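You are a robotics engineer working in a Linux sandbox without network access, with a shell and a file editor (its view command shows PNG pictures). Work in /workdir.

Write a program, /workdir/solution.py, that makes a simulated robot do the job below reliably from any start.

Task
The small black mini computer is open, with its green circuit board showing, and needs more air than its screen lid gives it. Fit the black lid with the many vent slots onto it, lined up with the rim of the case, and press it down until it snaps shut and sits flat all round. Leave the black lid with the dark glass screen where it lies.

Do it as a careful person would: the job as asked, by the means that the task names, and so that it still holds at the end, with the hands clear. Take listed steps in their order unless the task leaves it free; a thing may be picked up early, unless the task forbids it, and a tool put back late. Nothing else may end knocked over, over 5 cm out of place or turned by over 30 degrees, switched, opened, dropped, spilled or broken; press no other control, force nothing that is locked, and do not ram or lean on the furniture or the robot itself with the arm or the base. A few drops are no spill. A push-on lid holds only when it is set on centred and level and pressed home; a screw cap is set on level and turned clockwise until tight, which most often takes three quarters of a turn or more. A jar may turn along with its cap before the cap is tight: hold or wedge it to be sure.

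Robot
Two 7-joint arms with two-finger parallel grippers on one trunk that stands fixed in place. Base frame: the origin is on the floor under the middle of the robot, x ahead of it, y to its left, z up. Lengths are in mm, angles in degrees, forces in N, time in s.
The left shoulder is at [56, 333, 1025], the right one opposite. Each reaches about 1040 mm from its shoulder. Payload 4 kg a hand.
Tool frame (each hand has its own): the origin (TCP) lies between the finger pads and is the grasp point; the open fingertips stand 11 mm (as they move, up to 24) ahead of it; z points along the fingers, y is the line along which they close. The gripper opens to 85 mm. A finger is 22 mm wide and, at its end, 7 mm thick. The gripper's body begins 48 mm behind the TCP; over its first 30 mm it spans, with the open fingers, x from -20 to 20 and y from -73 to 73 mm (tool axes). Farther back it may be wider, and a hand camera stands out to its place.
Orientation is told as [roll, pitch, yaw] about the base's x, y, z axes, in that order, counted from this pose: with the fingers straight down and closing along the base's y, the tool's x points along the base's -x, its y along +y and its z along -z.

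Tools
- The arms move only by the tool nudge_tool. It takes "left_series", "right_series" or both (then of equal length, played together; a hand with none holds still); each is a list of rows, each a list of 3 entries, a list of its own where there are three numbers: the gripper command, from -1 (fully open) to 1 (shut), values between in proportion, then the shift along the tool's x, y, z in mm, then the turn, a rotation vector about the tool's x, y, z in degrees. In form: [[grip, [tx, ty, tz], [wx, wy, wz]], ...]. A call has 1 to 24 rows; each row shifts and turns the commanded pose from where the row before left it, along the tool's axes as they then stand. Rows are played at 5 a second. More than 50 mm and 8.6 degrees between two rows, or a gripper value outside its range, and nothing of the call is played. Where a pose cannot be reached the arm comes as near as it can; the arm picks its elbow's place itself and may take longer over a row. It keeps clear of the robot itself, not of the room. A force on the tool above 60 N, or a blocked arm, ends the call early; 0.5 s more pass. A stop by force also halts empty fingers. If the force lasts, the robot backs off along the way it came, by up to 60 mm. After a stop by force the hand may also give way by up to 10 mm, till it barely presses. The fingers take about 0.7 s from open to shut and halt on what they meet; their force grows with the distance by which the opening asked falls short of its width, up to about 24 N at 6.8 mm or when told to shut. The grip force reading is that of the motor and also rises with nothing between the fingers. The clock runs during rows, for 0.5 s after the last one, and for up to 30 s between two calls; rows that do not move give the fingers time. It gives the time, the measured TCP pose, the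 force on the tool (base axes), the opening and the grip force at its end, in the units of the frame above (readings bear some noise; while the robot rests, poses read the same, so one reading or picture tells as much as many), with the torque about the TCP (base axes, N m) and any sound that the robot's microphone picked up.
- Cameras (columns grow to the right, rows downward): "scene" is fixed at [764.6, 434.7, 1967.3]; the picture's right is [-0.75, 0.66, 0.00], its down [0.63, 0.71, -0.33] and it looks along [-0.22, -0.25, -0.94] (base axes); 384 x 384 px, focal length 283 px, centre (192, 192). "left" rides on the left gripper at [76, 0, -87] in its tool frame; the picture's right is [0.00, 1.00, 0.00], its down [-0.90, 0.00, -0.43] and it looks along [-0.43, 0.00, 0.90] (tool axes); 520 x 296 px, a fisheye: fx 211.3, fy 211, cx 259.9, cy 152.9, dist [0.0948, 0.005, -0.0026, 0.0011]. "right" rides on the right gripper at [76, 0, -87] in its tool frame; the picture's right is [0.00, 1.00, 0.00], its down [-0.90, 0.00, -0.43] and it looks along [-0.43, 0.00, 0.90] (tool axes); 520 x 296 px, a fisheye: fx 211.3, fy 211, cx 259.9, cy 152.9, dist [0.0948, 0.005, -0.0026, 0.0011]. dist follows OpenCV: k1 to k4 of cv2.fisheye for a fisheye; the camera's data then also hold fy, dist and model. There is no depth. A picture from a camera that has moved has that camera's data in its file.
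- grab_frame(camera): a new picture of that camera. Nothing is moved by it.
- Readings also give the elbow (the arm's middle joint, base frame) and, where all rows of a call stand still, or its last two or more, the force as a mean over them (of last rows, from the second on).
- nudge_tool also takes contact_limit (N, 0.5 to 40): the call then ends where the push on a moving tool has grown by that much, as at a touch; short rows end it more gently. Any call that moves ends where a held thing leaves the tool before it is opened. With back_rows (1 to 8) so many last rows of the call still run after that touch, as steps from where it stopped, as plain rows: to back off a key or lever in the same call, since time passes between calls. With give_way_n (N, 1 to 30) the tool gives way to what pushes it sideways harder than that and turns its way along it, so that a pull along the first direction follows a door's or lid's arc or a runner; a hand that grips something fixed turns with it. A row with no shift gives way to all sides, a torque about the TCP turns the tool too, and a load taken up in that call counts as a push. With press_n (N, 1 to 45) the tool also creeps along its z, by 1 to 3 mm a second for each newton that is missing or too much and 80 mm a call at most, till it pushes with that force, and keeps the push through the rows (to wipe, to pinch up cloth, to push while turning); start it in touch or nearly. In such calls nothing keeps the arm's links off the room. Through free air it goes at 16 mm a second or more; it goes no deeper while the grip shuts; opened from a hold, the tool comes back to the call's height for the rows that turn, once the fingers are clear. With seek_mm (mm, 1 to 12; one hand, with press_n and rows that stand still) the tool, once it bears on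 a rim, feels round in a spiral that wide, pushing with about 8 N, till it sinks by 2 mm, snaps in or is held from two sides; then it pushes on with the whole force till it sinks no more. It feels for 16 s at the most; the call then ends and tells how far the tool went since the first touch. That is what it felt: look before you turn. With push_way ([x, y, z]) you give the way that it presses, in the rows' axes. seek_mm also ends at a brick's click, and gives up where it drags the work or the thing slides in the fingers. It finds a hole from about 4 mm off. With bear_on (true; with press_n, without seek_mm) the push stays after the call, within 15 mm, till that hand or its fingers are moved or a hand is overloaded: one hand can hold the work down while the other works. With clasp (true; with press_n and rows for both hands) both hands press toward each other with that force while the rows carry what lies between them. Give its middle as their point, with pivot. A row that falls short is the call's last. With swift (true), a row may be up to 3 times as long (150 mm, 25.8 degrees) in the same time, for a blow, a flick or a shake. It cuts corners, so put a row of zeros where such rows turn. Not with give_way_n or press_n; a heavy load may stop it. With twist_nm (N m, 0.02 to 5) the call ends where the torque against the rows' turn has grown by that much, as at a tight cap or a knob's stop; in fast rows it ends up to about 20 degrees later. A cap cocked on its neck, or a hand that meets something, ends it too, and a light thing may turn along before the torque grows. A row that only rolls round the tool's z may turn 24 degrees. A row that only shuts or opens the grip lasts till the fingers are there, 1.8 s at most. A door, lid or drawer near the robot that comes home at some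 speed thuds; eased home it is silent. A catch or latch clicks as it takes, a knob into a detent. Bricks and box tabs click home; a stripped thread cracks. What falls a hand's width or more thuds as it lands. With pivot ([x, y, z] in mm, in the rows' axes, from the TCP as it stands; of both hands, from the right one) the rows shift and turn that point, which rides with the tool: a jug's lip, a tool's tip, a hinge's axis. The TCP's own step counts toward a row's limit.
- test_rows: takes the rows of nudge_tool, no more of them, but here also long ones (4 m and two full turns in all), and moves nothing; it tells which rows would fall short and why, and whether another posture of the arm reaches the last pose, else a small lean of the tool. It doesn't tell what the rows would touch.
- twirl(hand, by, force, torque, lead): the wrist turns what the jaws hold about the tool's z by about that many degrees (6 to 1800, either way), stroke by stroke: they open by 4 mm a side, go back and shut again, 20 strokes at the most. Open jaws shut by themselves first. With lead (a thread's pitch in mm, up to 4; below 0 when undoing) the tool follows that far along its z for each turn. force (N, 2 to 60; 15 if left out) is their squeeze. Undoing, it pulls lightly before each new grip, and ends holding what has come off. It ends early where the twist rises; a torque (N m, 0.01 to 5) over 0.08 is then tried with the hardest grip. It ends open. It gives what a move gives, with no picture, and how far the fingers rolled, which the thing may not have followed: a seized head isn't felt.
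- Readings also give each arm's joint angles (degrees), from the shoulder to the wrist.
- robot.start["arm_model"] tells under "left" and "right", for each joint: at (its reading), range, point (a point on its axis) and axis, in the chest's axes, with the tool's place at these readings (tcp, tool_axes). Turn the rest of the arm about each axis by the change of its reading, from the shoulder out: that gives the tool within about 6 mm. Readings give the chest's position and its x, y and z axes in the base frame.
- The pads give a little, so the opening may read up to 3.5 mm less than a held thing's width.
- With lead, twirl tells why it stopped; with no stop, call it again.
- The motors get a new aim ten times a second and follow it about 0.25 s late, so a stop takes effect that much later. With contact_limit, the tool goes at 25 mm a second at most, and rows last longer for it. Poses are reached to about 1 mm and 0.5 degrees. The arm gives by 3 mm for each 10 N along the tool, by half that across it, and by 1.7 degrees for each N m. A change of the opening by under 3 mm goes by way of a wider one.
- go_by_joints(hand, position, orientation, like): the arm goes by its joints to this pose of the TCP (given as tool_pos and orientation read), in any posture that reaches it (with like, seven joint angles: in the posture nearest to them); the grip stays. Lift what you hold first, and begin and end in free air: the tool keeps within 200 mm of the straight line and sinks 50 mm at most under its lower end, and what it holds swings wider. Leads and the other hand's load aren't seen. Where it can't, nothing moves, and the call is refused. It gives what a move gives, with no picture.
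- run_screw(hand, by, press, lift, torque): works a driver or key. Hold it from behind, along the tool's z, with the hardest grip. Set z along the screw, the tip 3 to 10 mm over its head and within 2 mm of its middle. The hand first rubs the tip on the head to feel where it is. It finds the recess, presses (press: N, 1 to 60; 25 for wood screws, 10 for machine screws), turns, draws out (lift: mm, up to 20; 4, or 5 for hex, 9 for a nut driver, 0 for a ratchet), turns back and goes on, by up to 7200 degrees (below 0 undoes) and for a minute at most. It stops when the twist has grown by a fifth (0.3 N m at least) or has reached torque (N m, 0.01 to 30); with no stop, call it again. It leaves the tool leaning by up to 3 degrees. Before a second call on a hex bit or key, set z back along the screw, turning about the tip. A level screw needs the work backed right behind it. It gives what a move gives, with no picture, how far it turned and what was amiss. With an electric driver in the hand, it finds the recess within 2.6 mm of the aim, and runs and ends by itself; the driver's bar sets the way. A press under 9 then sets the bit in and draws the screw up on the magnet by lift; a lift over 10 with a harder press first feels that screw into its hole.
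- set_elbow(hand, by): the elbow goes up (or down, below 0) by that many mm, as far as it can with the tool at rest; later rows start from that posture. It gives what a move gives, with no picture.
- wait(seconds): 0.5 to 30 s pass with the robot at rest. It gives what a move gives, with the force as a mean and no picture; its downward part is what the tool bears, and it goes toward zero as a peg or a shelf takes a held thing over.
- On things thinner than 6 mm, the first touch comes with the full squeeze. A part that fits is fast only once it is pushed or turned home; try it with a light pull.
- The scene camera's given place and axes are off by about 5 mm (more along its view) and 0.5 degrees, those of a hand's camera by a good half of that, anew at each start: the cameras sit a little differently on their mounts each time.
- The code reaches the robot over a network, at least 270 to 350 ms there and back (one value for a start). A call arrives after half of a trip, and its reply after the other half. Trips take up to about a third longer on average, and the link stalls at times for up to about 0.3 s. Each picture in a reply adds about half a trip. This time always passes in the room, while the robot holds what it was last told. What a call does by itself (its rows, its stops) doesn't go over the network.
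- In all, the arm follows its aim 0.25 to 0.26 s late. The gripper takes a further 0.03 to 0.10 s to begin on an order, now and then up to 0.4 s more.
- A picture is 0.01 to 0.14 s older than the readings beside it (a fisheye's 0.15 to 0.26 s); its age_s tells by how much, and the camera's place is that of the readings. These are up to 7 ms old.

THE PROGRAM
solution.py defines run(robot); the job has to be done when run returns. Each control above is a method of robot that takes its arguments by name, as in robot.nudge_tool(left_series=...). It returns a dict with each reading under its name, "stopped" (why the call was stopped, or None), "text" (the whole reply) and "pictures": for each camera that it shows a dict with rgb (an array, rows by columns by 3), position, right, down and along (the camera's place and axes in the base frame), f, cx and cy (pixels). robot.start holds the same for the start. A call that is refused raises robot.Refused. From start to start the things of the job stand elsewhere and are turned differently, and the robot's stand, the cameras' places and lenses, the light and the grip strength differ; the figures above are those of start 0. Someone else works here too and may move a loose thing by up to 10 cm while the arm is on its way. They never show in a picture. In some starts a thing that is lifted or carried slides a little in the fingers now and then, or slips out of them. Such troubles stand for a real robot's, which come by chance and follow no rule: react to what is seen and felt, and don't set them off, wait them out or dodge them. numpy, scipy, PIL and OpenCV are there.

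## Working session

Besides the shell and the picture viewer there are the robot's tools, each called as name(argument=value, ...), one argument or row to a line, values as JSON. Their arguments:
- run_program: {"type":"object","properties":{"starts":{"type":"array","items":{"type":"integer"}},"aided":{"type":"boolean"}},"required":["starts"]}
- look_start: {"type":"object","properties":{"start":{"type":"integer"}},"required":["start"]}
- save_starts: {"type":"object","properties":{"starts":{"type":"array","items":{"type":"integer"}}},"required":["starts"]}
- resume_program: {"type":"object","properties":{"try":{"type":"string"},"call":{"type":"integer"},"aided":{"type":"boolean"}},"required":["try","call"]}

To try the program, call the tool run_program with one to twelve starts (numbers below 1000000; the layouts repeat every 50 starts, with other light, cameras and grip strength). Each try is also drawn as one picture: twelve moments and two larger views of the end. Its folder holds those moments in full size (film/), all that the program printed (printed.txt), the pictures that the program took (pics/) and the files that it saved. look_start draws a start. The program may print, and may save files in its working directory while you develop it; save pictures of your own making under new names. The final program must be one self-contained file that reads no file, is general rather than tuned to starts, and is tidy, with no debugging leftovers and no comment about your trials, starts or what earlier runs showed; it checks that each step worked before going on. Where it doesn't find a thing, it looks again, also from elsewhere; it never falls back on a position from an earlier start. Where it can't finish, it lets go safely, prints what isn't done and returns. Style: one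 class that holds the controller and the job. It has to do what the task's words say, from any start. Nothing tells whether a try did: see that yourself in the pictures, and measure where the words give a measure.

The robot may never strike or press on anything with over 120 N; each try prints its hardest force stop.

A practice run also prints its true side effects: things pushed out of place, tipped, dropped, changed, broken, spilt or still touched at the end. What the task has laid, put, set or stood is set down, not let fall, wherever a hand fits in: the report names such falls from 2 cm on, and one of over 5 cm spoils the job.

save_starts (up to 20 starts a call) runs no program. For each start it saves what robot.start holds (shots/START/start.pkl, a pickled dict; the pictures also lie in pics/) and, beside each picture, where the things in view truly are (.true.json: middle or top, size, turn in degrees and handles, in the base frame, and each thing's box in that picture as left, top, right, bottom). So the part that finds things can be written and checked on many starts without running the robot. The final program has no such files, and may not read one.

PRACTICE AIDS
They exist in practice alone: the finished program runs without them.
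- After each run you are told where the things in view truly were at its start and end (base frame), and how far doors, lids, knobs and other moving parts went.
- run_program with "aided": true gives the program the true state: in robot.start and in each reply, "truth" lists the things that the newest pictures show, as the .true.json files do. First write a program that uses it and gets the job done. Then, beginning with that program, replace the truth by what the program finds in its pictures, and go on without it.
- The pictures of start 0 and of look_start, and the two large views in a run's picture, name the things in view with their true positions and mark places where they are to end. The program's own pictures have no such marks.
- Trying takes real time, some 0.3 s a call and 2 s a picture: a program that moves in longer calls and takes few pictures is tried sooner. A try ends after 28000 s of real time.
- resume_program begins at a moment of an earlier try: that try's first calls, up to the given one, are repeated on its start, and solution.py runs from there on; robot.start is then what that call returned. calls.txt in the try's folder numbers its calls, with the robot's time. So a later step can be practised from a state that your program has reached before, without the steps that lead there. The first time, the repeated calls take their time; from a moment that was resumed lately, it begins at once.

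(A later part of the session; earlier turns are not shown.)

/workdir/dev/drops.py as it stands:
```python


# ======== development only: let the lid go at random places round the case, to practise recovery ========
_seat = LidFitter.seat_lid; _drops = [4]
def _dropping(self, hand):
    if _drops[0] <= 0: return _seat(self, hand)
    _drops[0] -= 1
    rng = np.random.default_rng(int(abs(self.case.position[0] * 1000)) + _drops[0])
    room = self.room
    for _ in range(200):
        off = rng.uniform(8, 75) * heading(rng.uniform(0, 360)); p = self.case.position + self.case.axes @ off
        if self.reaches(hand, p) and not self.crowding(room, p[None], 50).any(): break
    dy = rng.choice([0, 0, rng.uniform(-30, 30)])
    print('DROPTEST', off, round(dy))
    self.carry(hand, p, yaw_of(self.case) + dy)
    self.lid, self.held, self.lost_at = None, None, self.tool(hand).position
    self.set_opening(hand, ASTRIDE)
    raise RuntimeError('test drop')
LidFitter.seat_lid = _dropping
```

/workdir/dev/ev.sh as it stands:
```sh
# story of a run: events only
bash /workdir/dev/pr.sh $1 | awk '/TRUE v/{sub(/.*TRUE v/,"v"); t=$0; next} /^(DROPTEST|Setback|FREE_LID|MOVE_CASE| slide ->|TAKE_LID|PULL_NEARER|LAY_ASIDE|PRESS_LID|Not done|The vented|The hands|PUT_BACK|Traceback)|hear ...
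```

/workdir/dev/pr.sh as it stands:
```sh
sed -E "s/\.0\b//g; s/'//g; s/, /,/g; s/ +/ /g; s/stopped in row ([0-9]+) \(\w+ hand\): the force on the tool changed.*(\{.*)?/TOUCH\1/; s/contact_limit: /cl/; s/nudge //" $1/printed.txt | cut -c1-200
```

```bash
cd /workdir && bash dev/pr.sh runs/011_start9 | tail -n 130
```

```text
 vents [0.72,0.77]
 inspect -> L[ 735.5 -249.9 902.6] yaw 0.4 tilt 0
 #36 84 r [734.9,-296.6,961.3] [0,0,-89.7] F[-0.3,0.2,0.8] gap 85.3 
SURVEY
 #37 87.3 r [348.9,-428.3,1100.7] [0,0.1,179.8] F[-0.7,-0.5,0] gap 85.3 
 #38 89.1 go_by r [350.2,-429.9,1099.7] [0.1,-0.2,-180] F[1.5,-0.4,0.2] gap 85.3 
 #39 pic scene TRUE b [613,103,913] 154 t0 [900,925]
INSPECT right L[ 735.5 -249.9 902.6] yaw 0.4 tilt 0
 #40 94.3 r [689.5,-254.7,1025.8] [-0.1,0.1,-173.4] F[0.5,-0.3,0.1] gap 85.3 
 #41 pic right TRUE b [613,103,913] 154 t0 [900,925] TRUE v [735,-250,902] 0 t0 [900,905]
 fit8 x1 L[ 735.5 -249.8 902.6] yaw 0.4 tilt 0 share 1.00 
 #42 98 r [735.9,-295.9,960.8] [0.2,0,-89.3] F[0.4,-1,0.9] gap 85.3 
 #43 pic right TRUE b [613,103,913] 154 t0 [900,925] TRUE v [735,-250,902] 0 t0 [900,905]
 fit9 x2 L[ 735.3 -249.8 902.6] yaw 0.4 tilt 0 share 1.00 
 vents [0.69,0.78]
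 inspect -> L[ 735.3 -249.8 902.6] yaw 0.4 tilt 0
TAKE_LID right
 #44 100.4 r [735.3,-250.1,928.2] [0.1,0,-89.4] F[-0.3,0.8,0.4] gap 74.1 
 #45 103.2 r {cl4} [734.9,-250,919.7] [0.2,0,-89.4] F[-0.8,0.1,0.3] gap 73.9 
 #46 104.5 r [734.8,-250.1,918.7] [0.2,0,-89.4] F[-0.8,0.3,0.4] gap 73.9 
 #47 105.7 r [736.3,-249.4,918.7] [0.2,0,-89.4] F[0.1,0.2,0] gap 73.9 
 #48 106.9 r [734.9,-249.8,920] [0.2,0,-89.4] F[-0.2,-0.6,0] gap 74.7 
 #49 108.3 r [734.9,-249.8,919.7] [0.2,0,-89.4] F[-0.5,-0.5,1] gap 61.4 
SEE_HELD right
 #50 pic right TRUE b [613,103,913] 154 t0 [900,925] TRUE v [735,-250,903] 0 t0 [900,905]
 fit10 x1 L[ 735.1 -250.2 901.9] yaw 0.5 tilt 0.2 share 1.01 
 fit11 x1 L[ 735.1 -250.2 901.9] yaw 0.5 tilt 0.2 share 1.01 
 held [-0.42,0.14,17.81] [ 0.2 0.1 -0.1]
 #51 111 r [735,-250.2,953.2] [0.2,0,-89.4] F[-0.2,-0.6,0.3] gap 61.4 
LAY_ASIDE right [628. -42.]
CARRY right [628. -42.] 180.44629037746336
 #52 114.4 r [627.4,-41.2,955.2] [0.2,0,-89.4] F[0.2,0.1,-0.5] gap 61.4 
LOWER_LID right L[628. -42. 902.6] yaw -179.6 tilt 0
SEE_HELD right
 #53 pic right TRUE b [613,103,913] 154 t0 [900,925] TRUE v [628,-41,938] 0 t0 [935,940]
 fit12 x1 L[627.7 -41.8 937.1] yaw 0.6 tilt 0.1 share 1.00 
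 fit13 x1 L[627.7 -41.8 937.1] yaw 0.6 tilt 0.1 share 1.00 
 held [-0.56,0.2,18.1] [ 0.1 0.1 -0. ]
 #54 117.9 r {cl4} [627.7,-42.2,926.4] [0.2,0,-89.4] F[0.5,0.5,-0.3] gap 61.4 
 #55 121.3 r {cl4} [627.6,-42.3,919.8] [0.1,0,-89.4] F[0.6,-0.2,0.9] gap 61.4 TOUCH13
 lower_lid -> -0.89
 #56 122.7 r [627.5,-42.3,919.8] [0.1,0,-89.4] F[1,-0.1,0.1] gap 73.9 
 #57 123.9 r [627.5,-42,928.5] [0.1,0,-89.4] F[-0.1,-0.9,0.2] gap 73.9 
 #58 126.2 r [627.3,-41.8,965.7] [0.2,0,-89.4] F[0.5,-0.1,-0.1] gap 73.9 
SURVEY
 #59 130.3 r [351,-429.5,1100] [0.3,0.2,180] F[0.9,-0.3,-0.9] gap 73.9 
 #60 132.6 go_by r [350.1,-429,1100.5] [0.3,0.2,180] F[-0.7,-0.9,0.5] gap 73.9 
 #61 pic scene TRUE b [613,103,913] 154 t0 [900,925]
INSPECT left C[613. 103.1 912.7] yaw 153.9 tilt 0
 #62 137.3 l [569,119,1043.5] [0.1,-0.1,157.8] F[0.2,0.1,-0.1] gap 85.4 
 #63 pic left TRUE b [613,103,913] 154 t0 [900,925] TRUE v [628,-42,902] 0 t0 [900,905]
 fit14 x1 C[613.1 102.9 912.7] yaw 153.9 tilt 0 share 1.00 
 #64 141.1 l [591.7,60.7,978.8] [-0.3,-0.2,-116.1] F[-0.3,0.5,0] gap 85.4 
 #65 pic left TRUE b [613,103,913] 154 t0 [900,925] TRUE v [628,-42,902] 0 t0 [900,905]
 fit15 x2 C[613.1 103.1 912.7] yaw 153.9 tilt 0 share 1.00 
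 vents [0.04,0.04]
 inspect -> C[613.1 103.1 912.7] yaw 153.9 tilt 0
INSPECT left L[627.8 -42.9 901.7] yaw 0.6 tilt 0.1
 #66 145.2 l [587.9,-17.2,1022.5] [-0.1,-0.3,146.7] F[0.4,0.2,0.3] gap 85.4 
 #67 pic left TRUE b [613,103,913] 154 t0 [900,925] TRUE v [628,-42,902] 0 t0 [900,905]
 fit16 x1 L[627.8 -42.2 902.6] yaw 0.6 tilt 0 share 1.00 
 #68 148.4 l [626.2,3.6,959] [0.1,-0.2,90.4] F[0.3,0.3,-0.5] gap 85.4 
 #69 pic left TRUE b [613,103,913] 154 t0 [900,925] TRUE v [628,-42,902] 0 t0 [900,905]
 fit17 x2 L[627.7 -42.4 902.6] yaw 0.6 tilt 0 share 1.00 
 vents [0.77,0.61]
 inspect -> L[627.7 -42.4 902.6] yaw 0.6 tilt 0
TAKE_LID left
 #70 150.7 l [626,-42.7,926.1] [0.1,-0.2,90.4] F[0.3,-0.1,-1.2] gap 74.2 
 #71 153.6 l {cl4} [626.1,-42.5,918.8] [0.1,-0.2,90.4] F[0.2,-0.1,-0.2] gap 74.2 
 #72 154.8 l [627.6,-43.5,918.2] [0.1,-0.2,90.4] F[0.1,0,-0.4] gap 74.2 
 #73 156 l [627.3,-41.8,919.5] [0,-0.1,90.4] F[-0.8,0,-0.3] gap 74.2 
 #74 157.6 l [627.3,-41.7,919.6] [0,-0.1,90.4] F[0,-0.8,0.5] gap 61.2 
SEE_HELD left
 #75 pic left TRUE b [613,103,913] 154 t0 [900,925] TRUE v [627,-42,903] 0 t0 [900,905]
 fit18 x1 L[627.1 -42. 902.1] yaw -179.7 tilt 0.1 share 1.15 
 fit19 x1 L[627.1 -42. 902.1] yaw -179.7 tilt 0.1 share 1.15 
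 held [0.37,0.2,17.53] [ 0. -0. -0.1]
 #76 160.3 l [627.9,-41.7,951.3] [0.1,-0.2,90.4] F[0.3,0.8,-1] gap 61.2 
SEAT_LID left
CARRY left [589. 53.7 912.7] 153.9373742804424
 #77 162.5 l [588.1,53.8,953.8] [0.3,0.1,63.9] F[0.4,0.1,0] gap 61.2 
SEE_HELD left
 #78 pic left TRUE b [613,103,913] 154 t0 [900,925] TRUE v [588,53,936] -26 t0 [934,939]
 fit20 x1 L[587.7 53.6 936.2] yaw 153.8 tilt 0.3 share 1.05 
 fit21 x1 L[587.7 53.6 936.2] yaw 153.8 tilt 0.3 share 1.05 
 held [0.31,0.23,17.65] [ 0. 0. -0.1]
 fit22 x1 C[613. 103.6 912.7] yaw 153.9 tilt 0 share 1.00 
 #79 168.8 l [611.8,102.1,952.8] [-0.2,-0.2,-116] F[-0.1,0,-0.5] gap 61.2 
LOWER_LID left L[613.1 103.1 929.5] yaw 153.9 tilt 0
SEE_HELD left
 #80 pic left TRUE b [613,103,913] 154 t0 [900,925] TRUE v [612,102,936] 154 t0 [933,938]
 fit23 x1 L[611.9 102.1 934.9] yaw -26.1 tilt 0.3 share 1.00 
 fit24 x1 L[611.9 102. 934.9] yaw -26.1 tilt 0.3 share 1.00 
 held [0.09,0.2,17.86] [ 0. 0. -0.1]
 #81 170.4 l {cl4} [611.9,102.1,950.9] [-0.2,-0.2,-116] F[-0.1,-0.6,0.1] gap 61.2 
 #82 173.4 l {cl4} [611.7,102.5,946.4] [-0.1,-0.2,-116] F[-0.5,-0.2,1.4] gap 61.2 TOUCH11
 lower_lid -> -0.96
 #83 174.8 l [611.7,102.5,946.4] [-0.1,-0.2,-116] F[0.5,0.1,0.3] gap 73.9 
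 #84 176 l [611.4,102.5,955.1] [-0.1,-0.2,-116] F[-0.3,-0.3,-0.8] gap 73.9 
INSPECT_RAISED left L[611.9 102.5 928.5] yaw -26.1 tilt 0.2
 #85 177.4 l [590.7,59.8,986.1] [-0.1,-0.1,-116] F[-0.4,0.2,-0.4] gap 85.2 
 #86 pic left TRUE b [611,103,913] 154 t0 [900,925] TRUE v [612,103,929] 154 t0 [927,932]
 fit25 locate L[612. 103.2 930.3] yaw 154 tilt 1.4 match 0.71
 inspect_raised -> L[612. 103.2 930.3] yaw 154 tilt 1.4
PRESS_LID left
 #87 184.6 l [590.9,60,985.8] [-0.1,-0.2,-116] F[0.1,-0.5,-0.7] gap 0.2 
PRESS_AT left 0 22
 #88 186.4 l [611.7,102.5,960.2] [-0.1,-0.2,-116] F[-0.8,0.8,-0.5] gap 0.2 
 #89 189.4 l {cl4} [611.6,102.5,955.5] [-0.1,-0.2,-116] F[0.1,1.1,0.3] gap 0.2 TOUCH11
 #90 191.8 l {press_n: 22} [611.9,102.6,953.9] [0.5,-0.2,-116] F[-6.2,1.9,22.6] gap 0.2 {heard: snap} 
 #91 194.2 l [612.8,102.1,964.8] [-0.1,-0.2,-116] F[0.1,-0.2,0.8] gap 0.2 
 press_at -> 930.36
PRESS_AT left -22 22
 #92 195.6 l [622.4,123.5,959.7] [-0.1,0.3,-116.1] F[0.7,-0.2,-0.5] gap 0.2 
 #93 198.8 l {cl4} [621.9,123.8,954.6] [-0.1,0.3,-116.1] F[-0.1,-1,0.4] gap 0.2 TOUCH12
 #94 201.2 l {press_n: 22} [622.6,123.6,954] [0.5,0.2,-116.2] F[-5.7,1.1,20.6] gap 0.2 
 #95 203.6 l [622.5,123.5,963.9] [-0.1,0.2,-116.2] F[-0.2,0.5,0.6] gap 0.2 
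 press_at -> 930.46
PRESS_AT left 22 22
 #96 205.2 l [604,82.9,961.8] [-0.1,-0.2,-115.9] F[0.5,-0.4,0.1] gap 0.2 
 #97 208.6 l {cl4} [603,83.5,954.4] [-0.1,-0.2,-115.8] F[-0.6,0.1,1.1] gap 0.2 TOUCH13
 #98 211 l {press_n: 22} [603.2,83.4,953.9] [0.5,-0.2,-115.8] F[-6.4,2.3,20.6] gap 0.2 
 #99 213.4 l [603.5,82.9,964.3] [-0.1,-0.2,-115.7] F[-0.6,0.8,0.2] gap 0.2 
 press_at -> 930.36
 #100 214.7 l [603.5,83,973.7] [-0.1,-0.2,-115.8] F[-0.3,-0.6,-0.5] gap 0.2 
 #101 218.6 l [351.6,431,1098.4] [-0.1,0.3,179.6] F[-0.3,0.8,-1.1] gap 0.2 
 #102 221.2 go_by l [350.5,429.2,1099.5] [-0.1,0.3,-179.9] F[-0.6,-0.4,0.5] gap 0.2 
The vented lid is snapped shut and sits flat on the computer.
cpu 10.7
 
```

View /workdir/runs/011_start9/film.png

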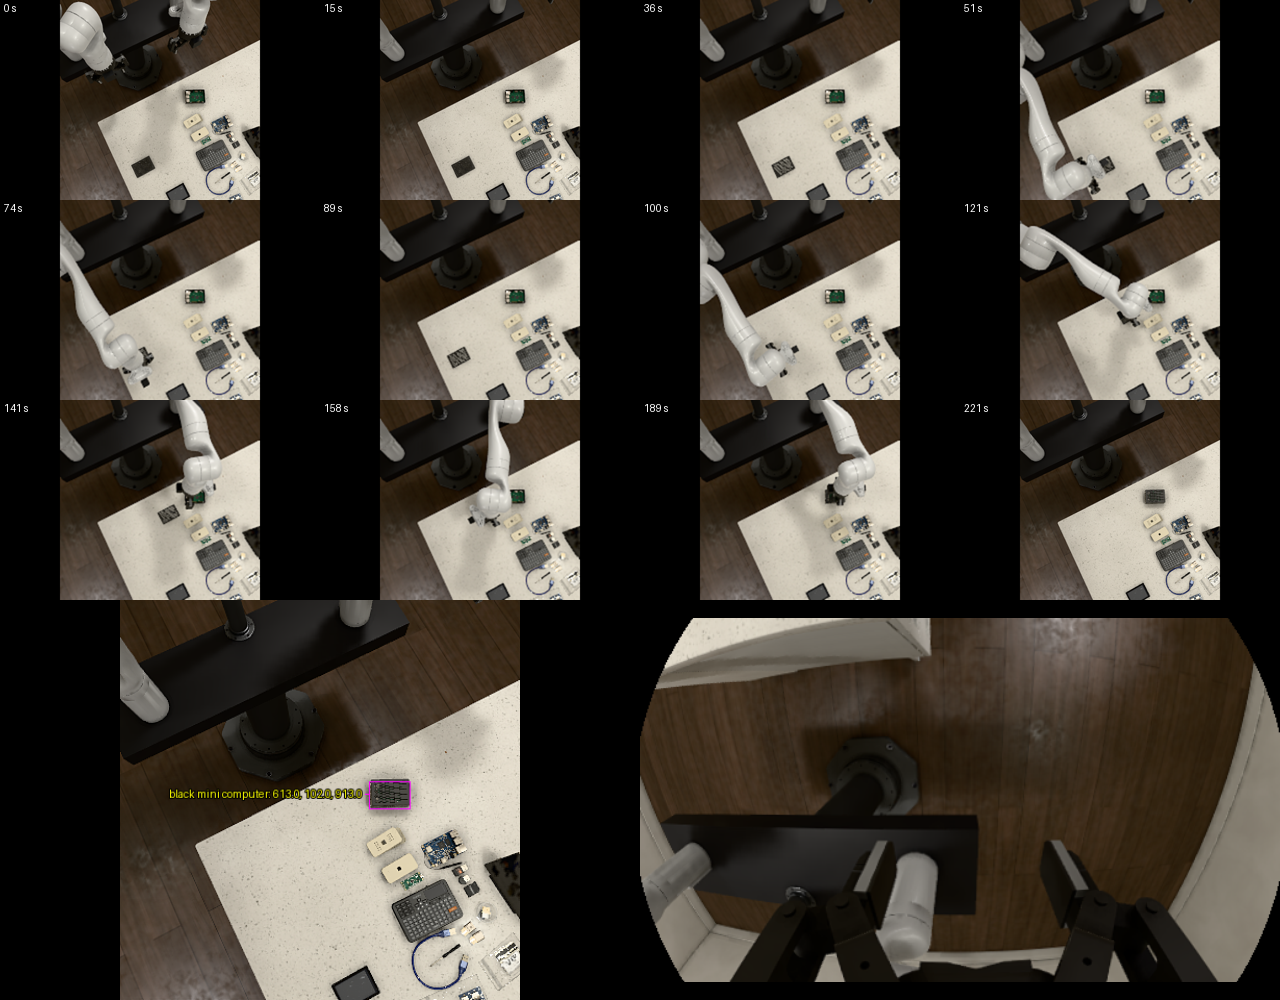

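```bash
cd /workdir && cp dev/main.py dev/main_v3.py && cat dev/main.py dev/drops.py dev/debug.py > solution.py
```

```text
(no output)
```

run_program(
  starts=[19],
  aided=true,
)

```text
start 19: the program ran to its end; ended at 2459 s after 1003 calls; force stops 0; side effects: none; picture: runs/012_start19/film.png
truly, at the start (base frame, mm): black mini computer middle [599.0, -20.0, 913.0], turned 80.0 degrees; perforated lid middle [655.0, 87.0, 907.0], turned 3.0 degrees; wide window lid middle [658.0, 96.0, 902.0], turned 179.0 degrees; vented lid middle [730.0, -200.0, 902.0], turned 0.0 degrees
truly, at the end (base frame, mm): black mini computer middle [645.0, -70.0, 913.0], turned 108.0 degrees
truly, parts that move: top left unit drawer slides from 0 (shut) to 475 (open) mm: 0 at the start, 0 to 0 on the way, 0 at the end; search key slides from 0 (shut) to 1 (open) mm: -0 at the start, -0 to -0 on the way, -0 at the end; desktop key slides from 0 (shut) to 1 (open) mm: -0 at the start, -0 to -0 on the way, -0 at the end; mail key slides from 0 (shut) to 1 (open) mm: -0 at the start, -0 to -0 on the way, -0 at the end; help key slides from 0 (shut) to 1 (open) mm: -0 at the start, -0 to -0 on the way, -0 at the end; web key slides from 0 (shut) to 1 (open) mm: -0 at the start, -0 to -0 on the way, -0 at the end; softer key slides from 0 (shut) to 1 (open) mm: -0 at the start, -0 to -0 on the way, -0 at the end; mute key slides from 0 (shut) to 1 (open) mm: -0 at the start, -0 to -0 on the way, -0 at the end
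```

```bash
cd /workdir && bash dev/ev.sh runs/012_start19 | cut -c1-130 | head -120
```

```text
57: TAKE_LID right  |v [730,-200,902] 0 t0 [900,905]
71: DROPTEST [-51.3 -50.8 0. ] 11  |v [729,-200,902] 0 t0 [900,905]
75: Setback: test drop.
147: FREE_LID right  |v [691,-108,915] -92 t25 [900,931]
159: Setback: a part is not where it was expected.
213: FREE_LID right
225: Setback: a part is not where it was expected.
394: Setback: the vented lid was not found.
448: FREE_LID right
460: Setback: a part is not where it was expected.
618: FREE_LID right
632: Setback: a part is not where it was expected.
799: Setback: the vented lid was not found.
854: FREE_LID right
866: Setback: a part is not where it was expected.
922: FREE_LID right
934: Setback: a part is not where it was expected.
1091: FREE_LID right
1105: Setback: a part is not where it was expected.
1162: FREE_LID right
1186:  slide -> [ -1.1 -36. -0. ]
1203: FREE_LID right  |v [691,-120,902] -91 t0 [900,905]
1220:  slide -> [19.2 -5.5 -0. ]
1253: TAKE_LID right  |v [710,-122,902] -91 t0 [900,905]
1261: Setback: the fingers did not get hold of the lid.
1267: FREE_LID right
1278: Setback: a part is not where it was expected.  |v [711,-138,902] -86 t0 [900,905]
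1284: FREE_LID right
1301:  slide -> [-76.6 -34.4 -0. ]
1318: FREE_LID right  |v [634,-150,902] -87 t0 [900,905]
1335:  slide -> [-31.9 -1.7 -0. ]
1360: Setback: a part is not where it was expected.  |v [602,-151,902] -87 t0 [900,905]
1383: TAKE_LID right
1394: DROPTEST [ 40.2 -14.4 0. ] -20  |v [602,-150,903] -87 t0 [900,905]
1398: Setback: test drop.
1510: FREE_LID right  |v [681,-22,915] -99 t25 [900,931]
1524: Setback: a part is not where it was expected.
1583: FREE_LID right
1608:  slide -> [-94.2 52.8 -0. ]
1629: FREE_LID right  |v [593,-26,915] -64 t25 [900,930]
1651:  slide -> [-31.8 -3.5 -0. ]
1666: FREE_LID right  |v [562,-33,902] -64 t0 [900,905]
1683:  slide -> [44.1 46.3 -0. ]
1702: FREE_LID right  |v [614,-1,902] -64 t0 [900,905]
1719:  slide -> [ 7.5 2.9 -0. ]
1734: FREE_LID left  |v [622,3,902] -64 t0 [900,905]
1755:  slide -> [ 6.9 4.1 -0. ]
1782: Setback: a part is not where it was expected.  |v [628,5,902] -64 t0 [900,905]
1787: FREE_LID left
1804:  slide -> [19.2 5.5 -0. ]
1837: TAKE_LID right  |v [648,12,902] -64 t0 [900,905]
1840: Setback: the fingers met something on their way round the lid.
1864: TAKE_LID right
1867: Setback: the fingers met something on their way round the lid.
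1873: FREE_LID left
1890:  slide -> [11.9 1.2 -0. ]
1905: FREE_LID left  |v [661,16,902] -64 t0 [900,905]
1922:  slide -> [ 6.5 4.7 -0. ]
1937: FREE_LID left  |v [668,19,902] -64 t0 [900,905]
1950: Setback: the fingers met something on their way behind a part.
1956: FREE_LID left
1973:  slide -> [ 8. 0.8 -0. ]
1989: FREE_LID left  |v [677,22,902] -64 t0 [900,905]
2003: Setback: the fingers met something on their way behind a part.
2009: FREE_LID left
2027:  slide -> [ 5.6 5.7 -0. ]
2043: FREE_LID left  |v [684,26,902] -64 t0 [900,905]
2057: Setback: the fingers met something on their way behind a part.
2063: FREE_LID left
2081:  slide -> [-5.8 5.5 -0. ]
2097: FREE_LID left  |v [680,32,902] -64 t0 [900,905]
2111: Setback: the fingers met something on their way behind a part.
2117: FREE_LID left
2131: Setback: the fingers met something on their way behind a part.
2137: FREE_LID left
2155:  slide -> [-5.7 5.6 -0. ]
2171: FREE_LID left  |v [676,39,902] -64 t0 [900,905]
2185: Setback: the fingers met something on their way behind a part.
2189: Not done: the vented lid is not snapped onto the computer.
```

View /workdir/runs/012_start19/film.png

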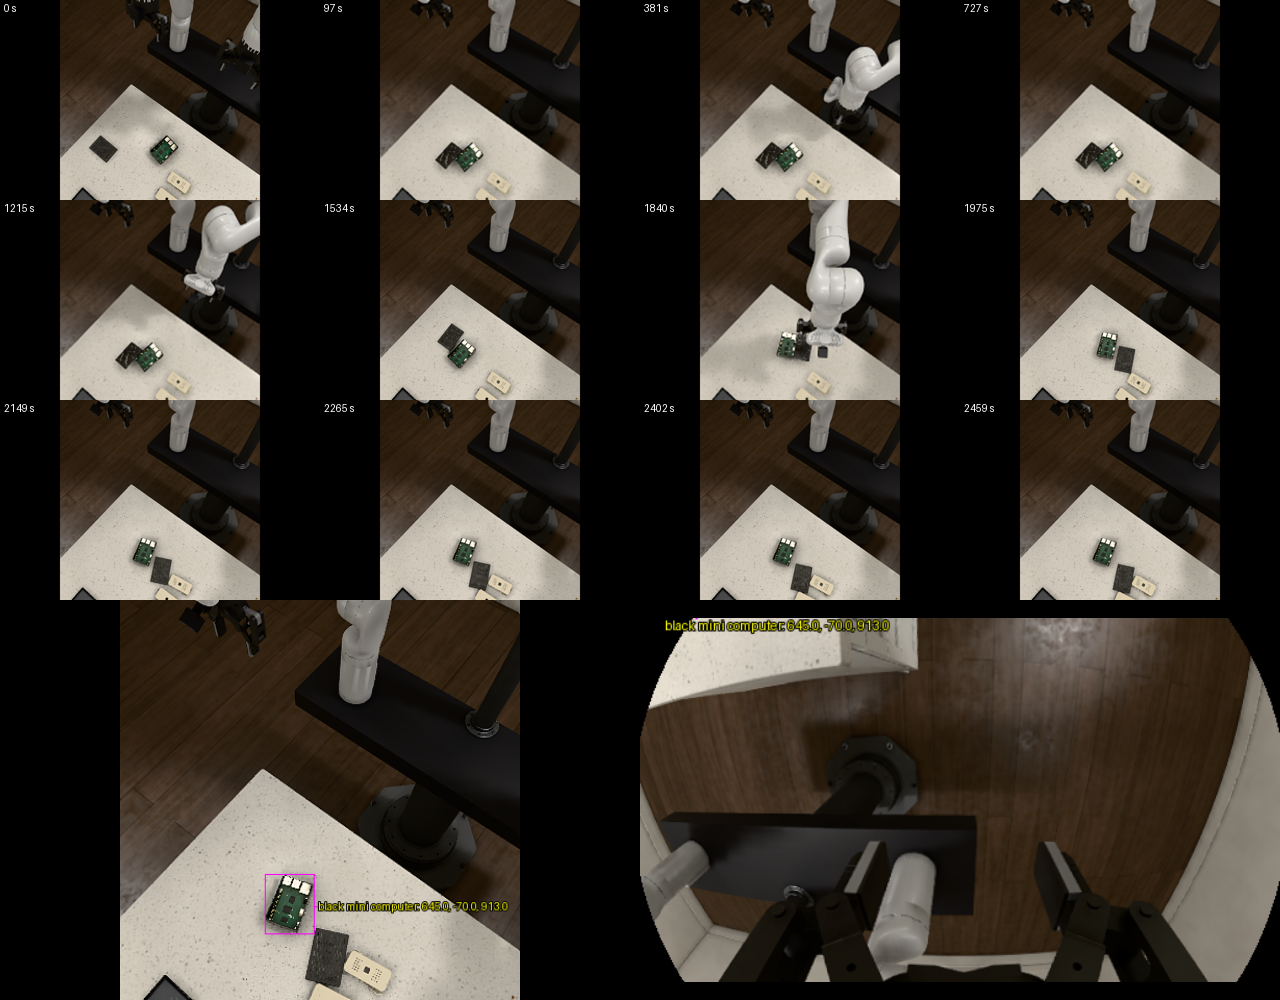

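```bash
cd /workdir && bash dev/pr.sh runs/012_start19 | sed -n 60,162p | grep -v '^ #[0-9]* [0-9]' | cut -c1-150
```

```text
SEE_HELD right
 #38 pic right TRUE b [651,-49,913] 78 t0 [900,925] TRUE v [729,-200,902] 0 t0 [900,905]
 fit12 x1 L[ 728.8 -200.1 901.5] yaw -0.4 tilt 0.4 share 1.06 
 fit13 x1 L[ 728.8 -200.1 901.5] yaw -0.4 tilt 0.4 share 1.06 
 held [-0.43,-0.1,18.16] [0.5 0. 0.1]
SEAT_LID right
DROPTEST [-51.3 -50.8 0. ] 11
CARRY right [ 690.4 -109.2 912.7] 89.4448544425527
Setback: test drop.
SURVEY
 #45 pic scene TRUE b [651,-49,913] 78 t0 [900,925]
INSPECT right L[ 690.8 -109.2 902.6] yaw 0 tilt 0
 #47 pic right TRUE b [651,-49,913] 78 t0 [900,925] TRUE v [691,-108,915] -92 t25 [900,931]
 fit14 x1 L[ 695.6 -122.4 902.6] yaw -2.5 tilt 0 share 0.29 
 fit15 x1 L[ 692.4 -107.3 902.6] yaw 86.1 tilt 0 share 0.88 
 fit16 x1 L[ 692.5 -107.3 902.6] yaw 86.3 tilt 0 share 0.90 
 fit17 x1 L[ 430.9 -232. 902.6] yaw -0.4 tilt 0 share 0.78 
 fit18 x1 L[ 430.9 -232. 902.6] yaw -0.4 tilt 0 share 0.78 
 fit19 x1 L[ 814. -330. 902.6] yaw 89.4 tilt 0 share 0.58 
 fit20 x1 L[ 814. -330. 902.6] yaw 89.4 tilt 0 share 0.58 
 #49 pic right TRUE b [651,-49,913] 78 t0 [900,925] TRUE v [691,-108,915] -92 t25 [900,931]
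 fit21 x2 L[ 691.6 -105.8 902.6] yaw 87.5 tilt 0 share 0.74 
 vents [0.18,0.17]
 #51 pic right TRUE b [651,-49,913] 78 t0 [900,925] TRUE v [691,-108,915] -92 t25 [900,931]
INSPECT right L[ 694. -116. 902.6] yaw 85 tilt 0
 #53 pic right TRUE b [651,-49,913] 78 t0 [900,925] TRUE v [691,-108,915] -92 t25 [900,931]
 fit22 x1 L[ 692.5 -106.5 902.6] yaw 86.7 tilt 0 share 0.94 
 fit23 x1 L[ 692.5 -106.5 902.6] yaw 86.7 tilt 0 share 0.94 
 #55 pic right TRUE b [651,-49,913] 78 t0 [900,925] TRUE v [691,-108,915] -92 t25 [900,931]
 fit24 x2 L[ 692. -105.6 902.6] yaw 87.5 tilt 0 share 0.74 
 vents [0.14,0.16]
 #57 pic right TRUE b [651,-49,913] 78 t0 [900,925] TRUE v [691,-108,915] -92 t25 [900,931]
INSPECT right L[ 640. -250. 902.6] yaw 0 tilt 0
 #59 pic right TRUE b [651,-49,913] 78 t0 [900,925] TRUE v [691,-108,915] -92 t25 [900,931]
 fit25 x1 L[ 640.2 -250.8 902.6] yaw -4 tilt 0 share 0.12 
 fit26 x1 L[676.5 -94.6 902.6] yaw 179.2 tilt 0 share 0.67 
 fit27 x1 L[676.4 -94.8 902.6] yaw 179.5 tilt 0 share 0.68 
 fit28 x1 L[431. 129.1 902.6] yaw -0 tilt 0 share 0.78 
 fit29 x1 L[431. 129. 902.6] yaw 0 tilt 0 share 0.78 
 fit30 x1 L[ 634. -329.6 902.6] yaw 89.8 tilt 0 share 0.46 
 fit31 x1 L[ 634. -329.6 902.6] yaw 89.8 tilt 0 share 0.46 
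 fit32 locate None match 0.00
INSPECT right L[ 790. -250. 902.6] yaw 0 tilt 0
 #61 pic right TRUE b [651,-49,913] 78 t0 [900,925] TRUE v [691,-108,915] -92 t25 [900,931]
 fit33 x1 L[ 789.7 -251.7 902.6] yaw 6.8 tilt 0 share 0.12 
 fit34 x1 L[699.6 -96.8 902.6] yaw 5.7 tilt 0 share 0.64 
 fit35 x1 L[699.5 -95.5 902.6] yaw 5.6 tilt 0 share 0.61 
 fit36 x1 L[ 750. -329.5 902.6] yaw 89.9 tilt 0 share 0.48 
 fit37 x1 L[ 750. -329.6 902.6] yaw 89.9 tilt 0 share 0.48 
 fit38 x1 L[ 554. -342.9 902.6] yaw 0.1 tilt 0 share 0.42 
 fit39 x1 L[ 554. -342.9 902.6] yaw -0 tilt 0 share 0.43 
 fit40 locate None match 0.00
INSPECT right L[640. -50. 902.6] yaw 0 tilt 0
 #63 pic right TRUE b [651,-49,913] 78 t0 [900,925] TRUE v [691,-108,915] -92 t25 [900,931]
 fit41 x1 L[643.4 -44.7 902.6] yaw 13.5 tilt 0 share 0.27 
 fit42 x1 L[ 694.9 -109.4 902.6] yaw 76.6 tilt 0 share 0.47 
 fit43 x1 L[ 694.3 -111.6 902.6] yaw 76.6 tilt 0 share 0.46 
 fit44 x1 L[430.2 72. 902.6] yaw 0.1 tilt 0 share 0.76 
 fit45 x1 L[430.2 72. 902.6] yaw 0 tilt 0 share 0.76 
 fit46 x1 L[429.7 -90. 902.6] yaw -0 tilt 0 share 0.52 
 fit47 x1 L[429.7 -90. 902.6] yaw 0 tilt 0 share 0.52 
 fit48 locate L[ 690.2 -107.6 916.9] yaw -91.5 tilt 25 match 0.61
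INSPECT_RAISED right L[ 690.2 -107.6 916.9] yaw -91.5 tilt 25
 #65 pic right TRUE b [651,-49,913] 78 t0 [900,925] TRUE v [691,-108,915] -92 t25 [900,931]
 fit49 locate L[ 690.6 -108.7 915.4] yaw -91.6 tilt 23.7 match 0.48
 inspect_raised -> L[ 690.6 -108.7 915.4] yaw -91.6 tilt 23.7
 inspect -> L[ 690.6 -108.7 915.4] yaw -91.6 tilt 23.7
FREE_LID right
INSPECT right L[ 690.6 -108.7 915.4] yaw -91.6 tilt 23.7
 #67 pic right TRUE b [651,-49,913] 78 t0 [900,925] TRUE v [691,-108,915] -92 t25 [900,931]
 fit50 x1 L[ 692.3 -106.9 902.6] yaw -94.1 tilt 0 share 0.90 
 fit51 x1 L[ 692.3 -106.9 902.6] yaw -94.1 tilt 0 share 0.90 
 #69 pic right TRUE b [651,-49,913] 78 t0 [900,925] TRUE v [691,-108,915] -92 t25 [900,931]
 fit52 x2 L[ 691.6 -105.5 902.6] yaw -92.6 tilt 0 share 0.76 
 vents [0.15,0.17]
 #71 pic right TRUE b [651,-49,913] 78 t0 [900,925] TRUE v [691,-108,915] -92 t25 [900,931]
Setback: a part is not where it was expected.
SURVEY
```

```bash
cd /workdir && cat dev/showfit.py dev/plantest.py dev/mkset.py; ls -la runs/012_start19 /tmp/set.pkl; nproc; free -g
```

```text
"""python3 dev/showfit.py rundir fitno [out] : draws the fit's outline on its views"""
import sys, pickle, numpy as np, cv2
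sys.path.insert(0,'/workdir/dev')
from main import *
def groove(grey):
    around = cv2.morphologyEx(grey, cv2.MORPH_CLOSE, np.ones((5, 5)))
    return cv2.GaussianBlur(np.minimum((around - grey) / (around + 0.03), 0.3) * (around < 0.5),(0,0),0.7)
def load(run, truth=False):
    log, imgs = pickle.load(open(run+'/fits.pkl','rb'))
    imgs=[x.astype(np.float32) for x in imgs]; greys=[x.mean(2) for x in imgs]
    grs=[groove(g) for g in greys]
    B=lambda b: Box(b[0],b[1],CASE if b[2][2]>20 else LID)
    out=[]
    for views, guess, fr, mf, res, share, *t in log:
        vs=[]
        for v in views:
            if len(v)==7: v=v[:3]+(None,)+v[3:]
            if len(v)==8: v=v[:3]+(None,)+v[3:]
            v=View(*v); vs.append(v._replace(rgb=imgs[v.rgb], grey=greys[v.rgb], grooves=grs[v.rgb], blind=[Box(*b) for b in v.blind]))
        out.append((vs, B(guess), fr, mf, B(res), share)+(tuple(t) if truth else ()))
    return out
def draw(view, boxes, scale=3, edges=None):
    im=np.clip(view.rgb*220,0,255).astype(np.uint8)
    im=cv2.resize(im,None,fx=scale,fy=scale,interpolation=cv2.INTER_CUBIC)
    cols=[(255,0,0),(0,200,0),(0,80,255),(255,200,0)]
    for b,c in zip(boxes,cols):
        loc,_=outline(b,view.position); pts=b.position+loc@b.axes.T
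        px=project(view,pts)[visible(view,pts)]
        for p in px: cv2.circle(im,tuple(np.round((p+0.5)*scale-0.5).astype(int).tolist()),1,c,-1)
    if edges is not None:
        for p in edges: cv2.circle(im,tuple(np.round((p+0.5)*scale-0.5).astype(int).tolist()),1,(255,0,255),-1)
    return im
if __name__=='__main__':
    L=load(sys.argv[1]); ims=[]
    for n in sys.argv[2].split(','):
        vs,g,fr,mf,r,s=L[int(n)]
        ims+= [draw(v,[r,g],2) for v in vs]
    w=max(i.shape[1] for i in ims)
    ims=[np.pad(i,((0,0),(0,w-i.shape[1]),(0,0))) for i in ims]
    cv2.imwrite(sys.argv[3] if len(sys.argv)>3 else '/tmp/f.png', np.vstack(ims)[...,::-1])
"""offline: draw the planned pushes for logged fallen states"""
import sys,time; sys.path.insert(0,'/workdir/dev')
from showfit import *
np.set_printoptions(precision=0,suppress=True)
S=pickle.load(open('/tmp/set.pkl','rb')); ims=[]; done=set()
import json
class R: pass
for run,v,T,C in S:
    c=np.array(T['centre']); key=(run,tuple(np.round(c/40)))
    if key in done or v[0][2]-c[2]>175 or apart(c,np.array(C['centre']))>95: continue
    done.add(key)
    n=int(run.split('start')[1]); r=R(); r.start=pickle.load(open(f'/workdir/shots/{n}/start.pkl','rb'))
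    f=LidFitter(r); f.case=lying(CASE,C['centre'],C['yaw'])
    v=View(*(v[:4]+(groove(v[3]),)+v[4:])); v=v._replace(blind=[grown(f.case,1.5)])
    t=time.time(); f.lid=locate_lid(v,c); t1=time.time()
    import glob
    p=sorted(glob.glob(run+'/pics/*_scene.png'))[1]
    pic=json.load(open(p[:-3]+'json')); pic['rgb']=cv2.imread(p)[...,::-1]
    sc=view_of(pic); f.room,f.brink=chart(sc,candidates(sc,CASE)[:1]+candidates(sc,LID)[:1])
    h=f.nearest_hand(f.lid)
    hook,away,push=f.plan_slide(h,f.lid,lambda p:f.beyond_reach(h,p)+f.hemmed_in(p,16))
    print(len(ims),n,c,T['tilt'],f.lid.position,round(tilt_of(f.lid)),'graspable',f.graspable(),'tip z',round(hook.position[2]-tip_ahead(HOOK)),'lean',round(tilt_of(hook)),push,round(t1-t,1),round(time.time()-t1,1))
    im=np.repeat(((f.room>0)*155+(f.brink>0)*100).astype(np.uint8)[...,None],3,2)
    im[outside(shifted(f.lid,push),PLAN)<0]=(255,200,200); im[outside(f.case,PLAN)<0]=(0,120,0); im[np.abs(outside(f.lid,PLAN))<2]=(255,0,0)
    tip=hook.position+hook.axes[:,2]*tip_ahead(HOOK)+9*away
    im[outside(Box(tip,turn(yaw_of(hook)*UP),np.array([22,40,1])),PLAN)<0]=(0,0,255)
    i,j=((f.case.position[:2]-PLAN[0,0])/2).astype(int); im=np.pad(im,((100,100),(100,100),(0,0)))
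    ims.append(np.pad(im[i:i+200,j:j+200][::-1,::-1],((1,1),(1,1),(0,0))))
while len(ims)%7: ims.append(ims[0]*0)
cv2.imwrite('/tmp/m.png',np.vstack([np.hstack(ims[i:i+7]) for i in range(0,len(ims),7)]))
"""collect (view, true lid, true case) samples from aided runs into /tmp/set.pkl"""
import sys,glob; sys.path.insert(0,'/workdir/dev')
from showfit import *
out=[]
for run in sys.argv[1:]:
    seen=set(); states={}
    for vs,g,fr,mf,r,s,t in load(run,True):
        if r.size[2]>20 or len(vs)>1 or 'vented lid' not in t: continue
        if fr is not None and fr[2]>0: continue
        v=vs[0]; T=t['vented lid']
        if id(v.rgb) in seen: continue
        seen.add(id(v.rgb))
        if apart(np.array(T['centre']),g.position)>70: continue
        key=(tuple(np.round(np.array(T['centre'])/8)),v.position[2]-T['centre'][2]>175)
        if key in states: continue
        states[key]=1
        out.append((run,tuple(v._replace(rgb=v.rgb.astype(np.float16),blind=[tuple(b) for b in v.blind])),T,t.get('black mini computer')))
pickle.dump(out,open('/tmp/set.pkl','wb')); print(len(out))
-rw-r--r-- 1 agent agent 181845868 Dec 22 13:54 /tmp/set.pkl

runs/012_start19:
total 284384
drwxr-xr-x  4 agent agent      4096 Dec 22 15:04 .
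drwxr-xr-x 31 agent agent      4096 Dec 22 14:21 ..
-rw-r--r--  1 agent agent     23658 Jan  1  1970 calls.txt
drwxr-xr-x  2 agent agent      4096 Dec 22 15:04 film
-rw-r--r--  1 agent agent   1001394 Jan  1  1970 film.png
-rw-r--r--  1 agent agent 289886797 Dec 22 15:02 fits.pkl
drwxr-xr-x  2 agent agent     36864 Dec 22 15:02 pics
-rw-r--r--  1 agent agent    172613 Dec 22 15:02 printed.txt
-rw-r--r--  1 agent agent     55157 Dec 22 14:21 solution.py
2
               total        used        free      shared  buff/cache   available
Mem:               3           0           3           0           0           3
Swap:              0           0           0
```

```bash
cd /workdir && bash dev/pr.sh runs/012_start19 | sed -n '1175,1264p' | cut -c1-150 | grep -v 'vents\|^INSPECT\|^SURVEY'
```

```text
 #495 pic right TRUE b [651,-49,913] 78 t0 [900,925] TRUE v [691,-108,915] -92 t25 [900,931]
 fit504 locate L[ 690.6 -108.4 915.3] yaw -91.8 tilt 23 match 0.50
 inspect_raised -> L[ 690.6 -108.4 915.3] yaw -91.8 tilt 23
 inspect -> L[ 690.6 -108.4 915.3] yaw -91.8 tilt 23
SLIDE right L[ 690.6 -108.4 915.3] yaw -91.8 tilt 23
 #496 1394.8 r [692.5,-65,968.2] [0,6.9,-91.6] F[0.3,-0.4,0.5] gap 25.8 
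 #497 1396.7 r {cl4} [692.3,-64.6,955.3] [0,6.9,-91.7] F[0.4,-0.2,-0.2] gap 25.8 
 #498 1398.7 r {cl4} [692.7,-64.9,950.7] [0,6.9,-91.7] F[0.2,0.1,0.4] gap 25.8 
 #499 1402 r {cl10} [690.7,-108.9,951.3] [0,6.9,-91.6] F[0.2,0.1,0.4] gap 25.8 
 #500 1403.2 r [690.2,-105.6,951.8] [0,6.9,-91.7] F[-1.2,0.2,0.1] gap 25.8 
 #501 1404.7 r [691.2,-105.4,969.6] [0,6.9,-91.6] F[0.7,0.1,0] gap 25.8 
 slide -> [ -1.1 -36. -0. ]
 #502 1407.8 r [644.6,-158.1,1038.3] [0.1,0,-163.6] F[0.2,-0.3,0.4] gap 85 
 #503 pic right TRUE b [651,-49,913] 78 t0 [900,925] TRUE v [691,-120,902] -91 t0 [900,905]
 fit505 x1 L[ 690.3 -142. 902.6] yaw -91 tilt 0 share 0.45 
 fit506 x1 L[ 690.3 -142. 902.6] yaw -91 tilt 0 share 0.45 
 fit507 x1 L[ 690.7 -120.1 902.6] yaw 88.9 tilt 0 share 1.03 
 #504 1410.7 r [644.1,-117,959] [0.1,-0.3,178.8] F[0.2,-0.3,-0.6] gap 85 
 #505 pic right TRUE b [651,-49,913] 78 t0 [900,925] TRUE v [691,-120,902] -91 t0 [900,905]
 fit508 x2 L[ 690.7 -119.9 902.6] yaw 88.8 tilt 0 share 1.02 
 inspect -> L[ 690.7 -119.9 902.6] yaw 88.8 tilt 0
 #506 1412.4 r [644.2,-117.1,960.4] [0.1,-0.2,178.9] F[-1.1,-0.2,-0.3] gap 85 
 #507 1415.8 r [350.3,-428.7,1100.9] [0,0.2,-179.9] F[-0.2,0.1,-0.2] gap 85 
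 #508 1417.7 go_by r [350.2,-429,1099.8] [0.1,0.1,-179.9] F[1.1,0,0.3] gap 85 
 #509 pic scene TRUE b [651,-49,913] 78 t0 [900,925]
FREE_LID right
 #510 1423 r [647.9,-134.7,1023.5] [0,-0.1,-161.5] F[0.6,0.6,0.5] gap 85 
 #511 pic right TRUE b [651,-49,913] 78 t0 [900,925] TRUE v [691,-120,902] -91 t0 [900,905]
 fit509 x1 L[ 690.8 -120. 902.6] yaw 88.8 tilt 0 share 1.02 
 #512 1425.2 r [646.4,-120.5,959.3] [-0.1,0,178.6] F[-0.1,0.4,0.5] gap 85 
 #513 pic right TRUE b [651,-49,913] 78 t0 [900,925] TRUE v [691,-120,902] -91 t0 [900,905]
 fit510 x2 L[ 690.7 -120.1 902.6] yaw 88.9 tilt 0 share 1.02 
 inspect -> L[ 690.7 -120.1 902.6] yaw 88.9 tilt 0
SLIDE right L[ 690.7 -120.1 902.6] yaw 88.9 tilt 0
 #514 1427.7 r [630.2,-118.7,957.8] [-0.2,0,178.9] F[-0.5,0.6,0.1] gap 26.6 
 #515 1430.6 r {cl4} [630,-118.6,928.8] [-0.1,-0.1,178.9] F[-0.8,-0.4,-0.2] gap 26.6 
 #516 1432.7 r {cl4} [630.4,-118.9,924] [-0.1,-0.1,178.9] F[-0.4,0.4,-0.6] gap 26.6 
 #517 1434.9 r {cl10} [655.1,-124.2,925.1] [-0.1,-0.1,178.9] F[0.4,0.5,1.2] gap 26.6 
 #518 1436.2 r [651.4,-124.3,926] [-0.1,-0.1,178.9] F[-0.7,0.2,-0.2] gap 26.6 
 #519 1438.2 r [650.3,-124.9,956.7] [-0.2,0,178.9] F[0.3,-0.3,0.1] gap 26.6 
 slide -> [19.2 -5.5 -0. ]
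 #520 1439.9 r [665.9,-140.7,1025.2] [0.1,-0.2,-162.5] F[-0.3,-0.5,0.8] gap 85.3 
 #521 pic right TRUE b [651,-49,913] 78 t0 [900,925] TRUE v [710,-122,902] -91 t0 [900,905]
 fit511 x1 L[ 710.7 -121.8 902.6] yaw 88.9 tilt 0 share 1.02 
 #522 1442.1 r [665.7,-121,960.1] [-0.1,-0.1,179] F[0.5,-0.5,0.5] gap 85.3 
 #523 pic right TRUE b [651,-49,913] 78 t0 [900,925] TRUE v [710,-122,902] -91 t0 [900,905]
 fit512 x2 L[ 710.6 -121.7 902.6] yaw 88.9 tilt 0 share 1.02 
 inspect -> L[ 710.6 -121.7 902.6] yaw 88.9 tilt 0
 #524 1443.7 r [665.5,-121.1,959.4] [-0.1,-0.1,179.1] F[-0.4,-1,0.5] gap 85.3 
 #525 1447.1 r [350.6,-429.6,1100.6] [0,0.2,-179.8] F[0,0.4,-0.3] gap 85.3 
 #526 1449.1 go_by r [349.9,-429,1100] [0.1,0.2,-179.8] F[-0.1,0.7,0.3] gap 85.3 
 #527 pic scene TRUE b [651,-49,913] 78 t0 [900,925]
 #528 1454.5 r [608,-69.3,1042.9] [0,-0.1,-154.4] F[-0.3,-0.4,0.2] gap 85.3 
 #529 pic right TRUE b [651,-49,913] 78 t0 [900,925] TRUE v [710,-122,902] -91 t0 [900,905]
 fit513 x1 C[651.2 -48.4 912.7] yaw 78.2 tilt 0 share 0.95 
 #530 1457.1 r [605.4,-39.7,980.6] [-0.3,0,168.2] F[-0.6,-0.1,0.5] gap 85.3 
 #531 pic right TRUE b [651,-49,913] 78 t0 [900,925] TRUE v [710,-122,902] -91 t0 [900,905]
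 fit514 x2 C[651.1 -48.3 912.7] yaw 78.2 tilt 0 share 0.91 
 inspect -> C[651.1 -48.3 912.7] yaw 78.2 tilt 0
 #532 1459.6 r [665.3,-137.4,1023.2] [0,0,-162.2] F[0.2,-0.5,-0.4] gap 85.3 
 #533 pic right TRUE b [651,-49,913] 78 t0 [900,925] TRUE v [710,-122,902] -91 t0 [900,905]
 fit515 x1 L[ 710.4 -121.5 902.6] yaw 88.9 tilt 0 share 1.02 
 #534 1461.8 r [664.1,-122.1,959.8] [-0.2,0.1,178.9] F[0.3,0.1,0] gap 85.3 
 #535 pic right TRUE b [651,-49,913] 78 t0 [900,925] TRUE v [710,-122,902] -91 t0 [900,905]
 fit516 x2 L[ 710.4 -121.6 902.6] yaw 88.9 tilt 0 share 1.02 
 inspect -> L[ 710.4 -121.6 902.6] yaw 88.9 tilt 0
TAKE_LID right
 #536 1464.3 r [712.3,-118.1,935.9] [-1,0.3,179] F[2,3.1,9.8] gap 76.2 
 #537 1467.2 r {cl4} [710.6,-121.1,920.9] [-0.2,-0.2,179] F[0.6,-0.4,2.1] gap 74.6 
 #538 1468.5 r [710.4,-121.3,920.4] [-0.4,-0.1,178.9] F[1.8,0.9,4.8] gap 75 
 #539 1469.7 r [710.2,-121.4,920.4] [-0.4,-0.2,178.9] F[0.4,0.4,4.6] gap 75 
 #540 1471 r [710.7,-121.5,919.8] [-0.5,-0.2,179] F[-0.2,-0.1,6.2] gap 75 
 #541 1472.6 r [711.4,-120.2,925.6] [-0.3,0.5,179] F[1.8,2.3,14.2] gap 51 
 #542 1475.1 r [710.7,-119.7,926] [-0.2,0.4,179] F[0.2,-0.3,0.7] gap 73.8 
Setback: the fingers did not get hold of the lid.
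 #543 1477.8 r [709.5,-122.4,965.5] [0.1,0.1,179] F[0.4,0,0.9] gap 73.8 
 #544 1481.4 r [351.2,-428.9,1097.9] [0,0.1,-179.9] F[0.7,-0.4,-1.4] gap 73.8 
```

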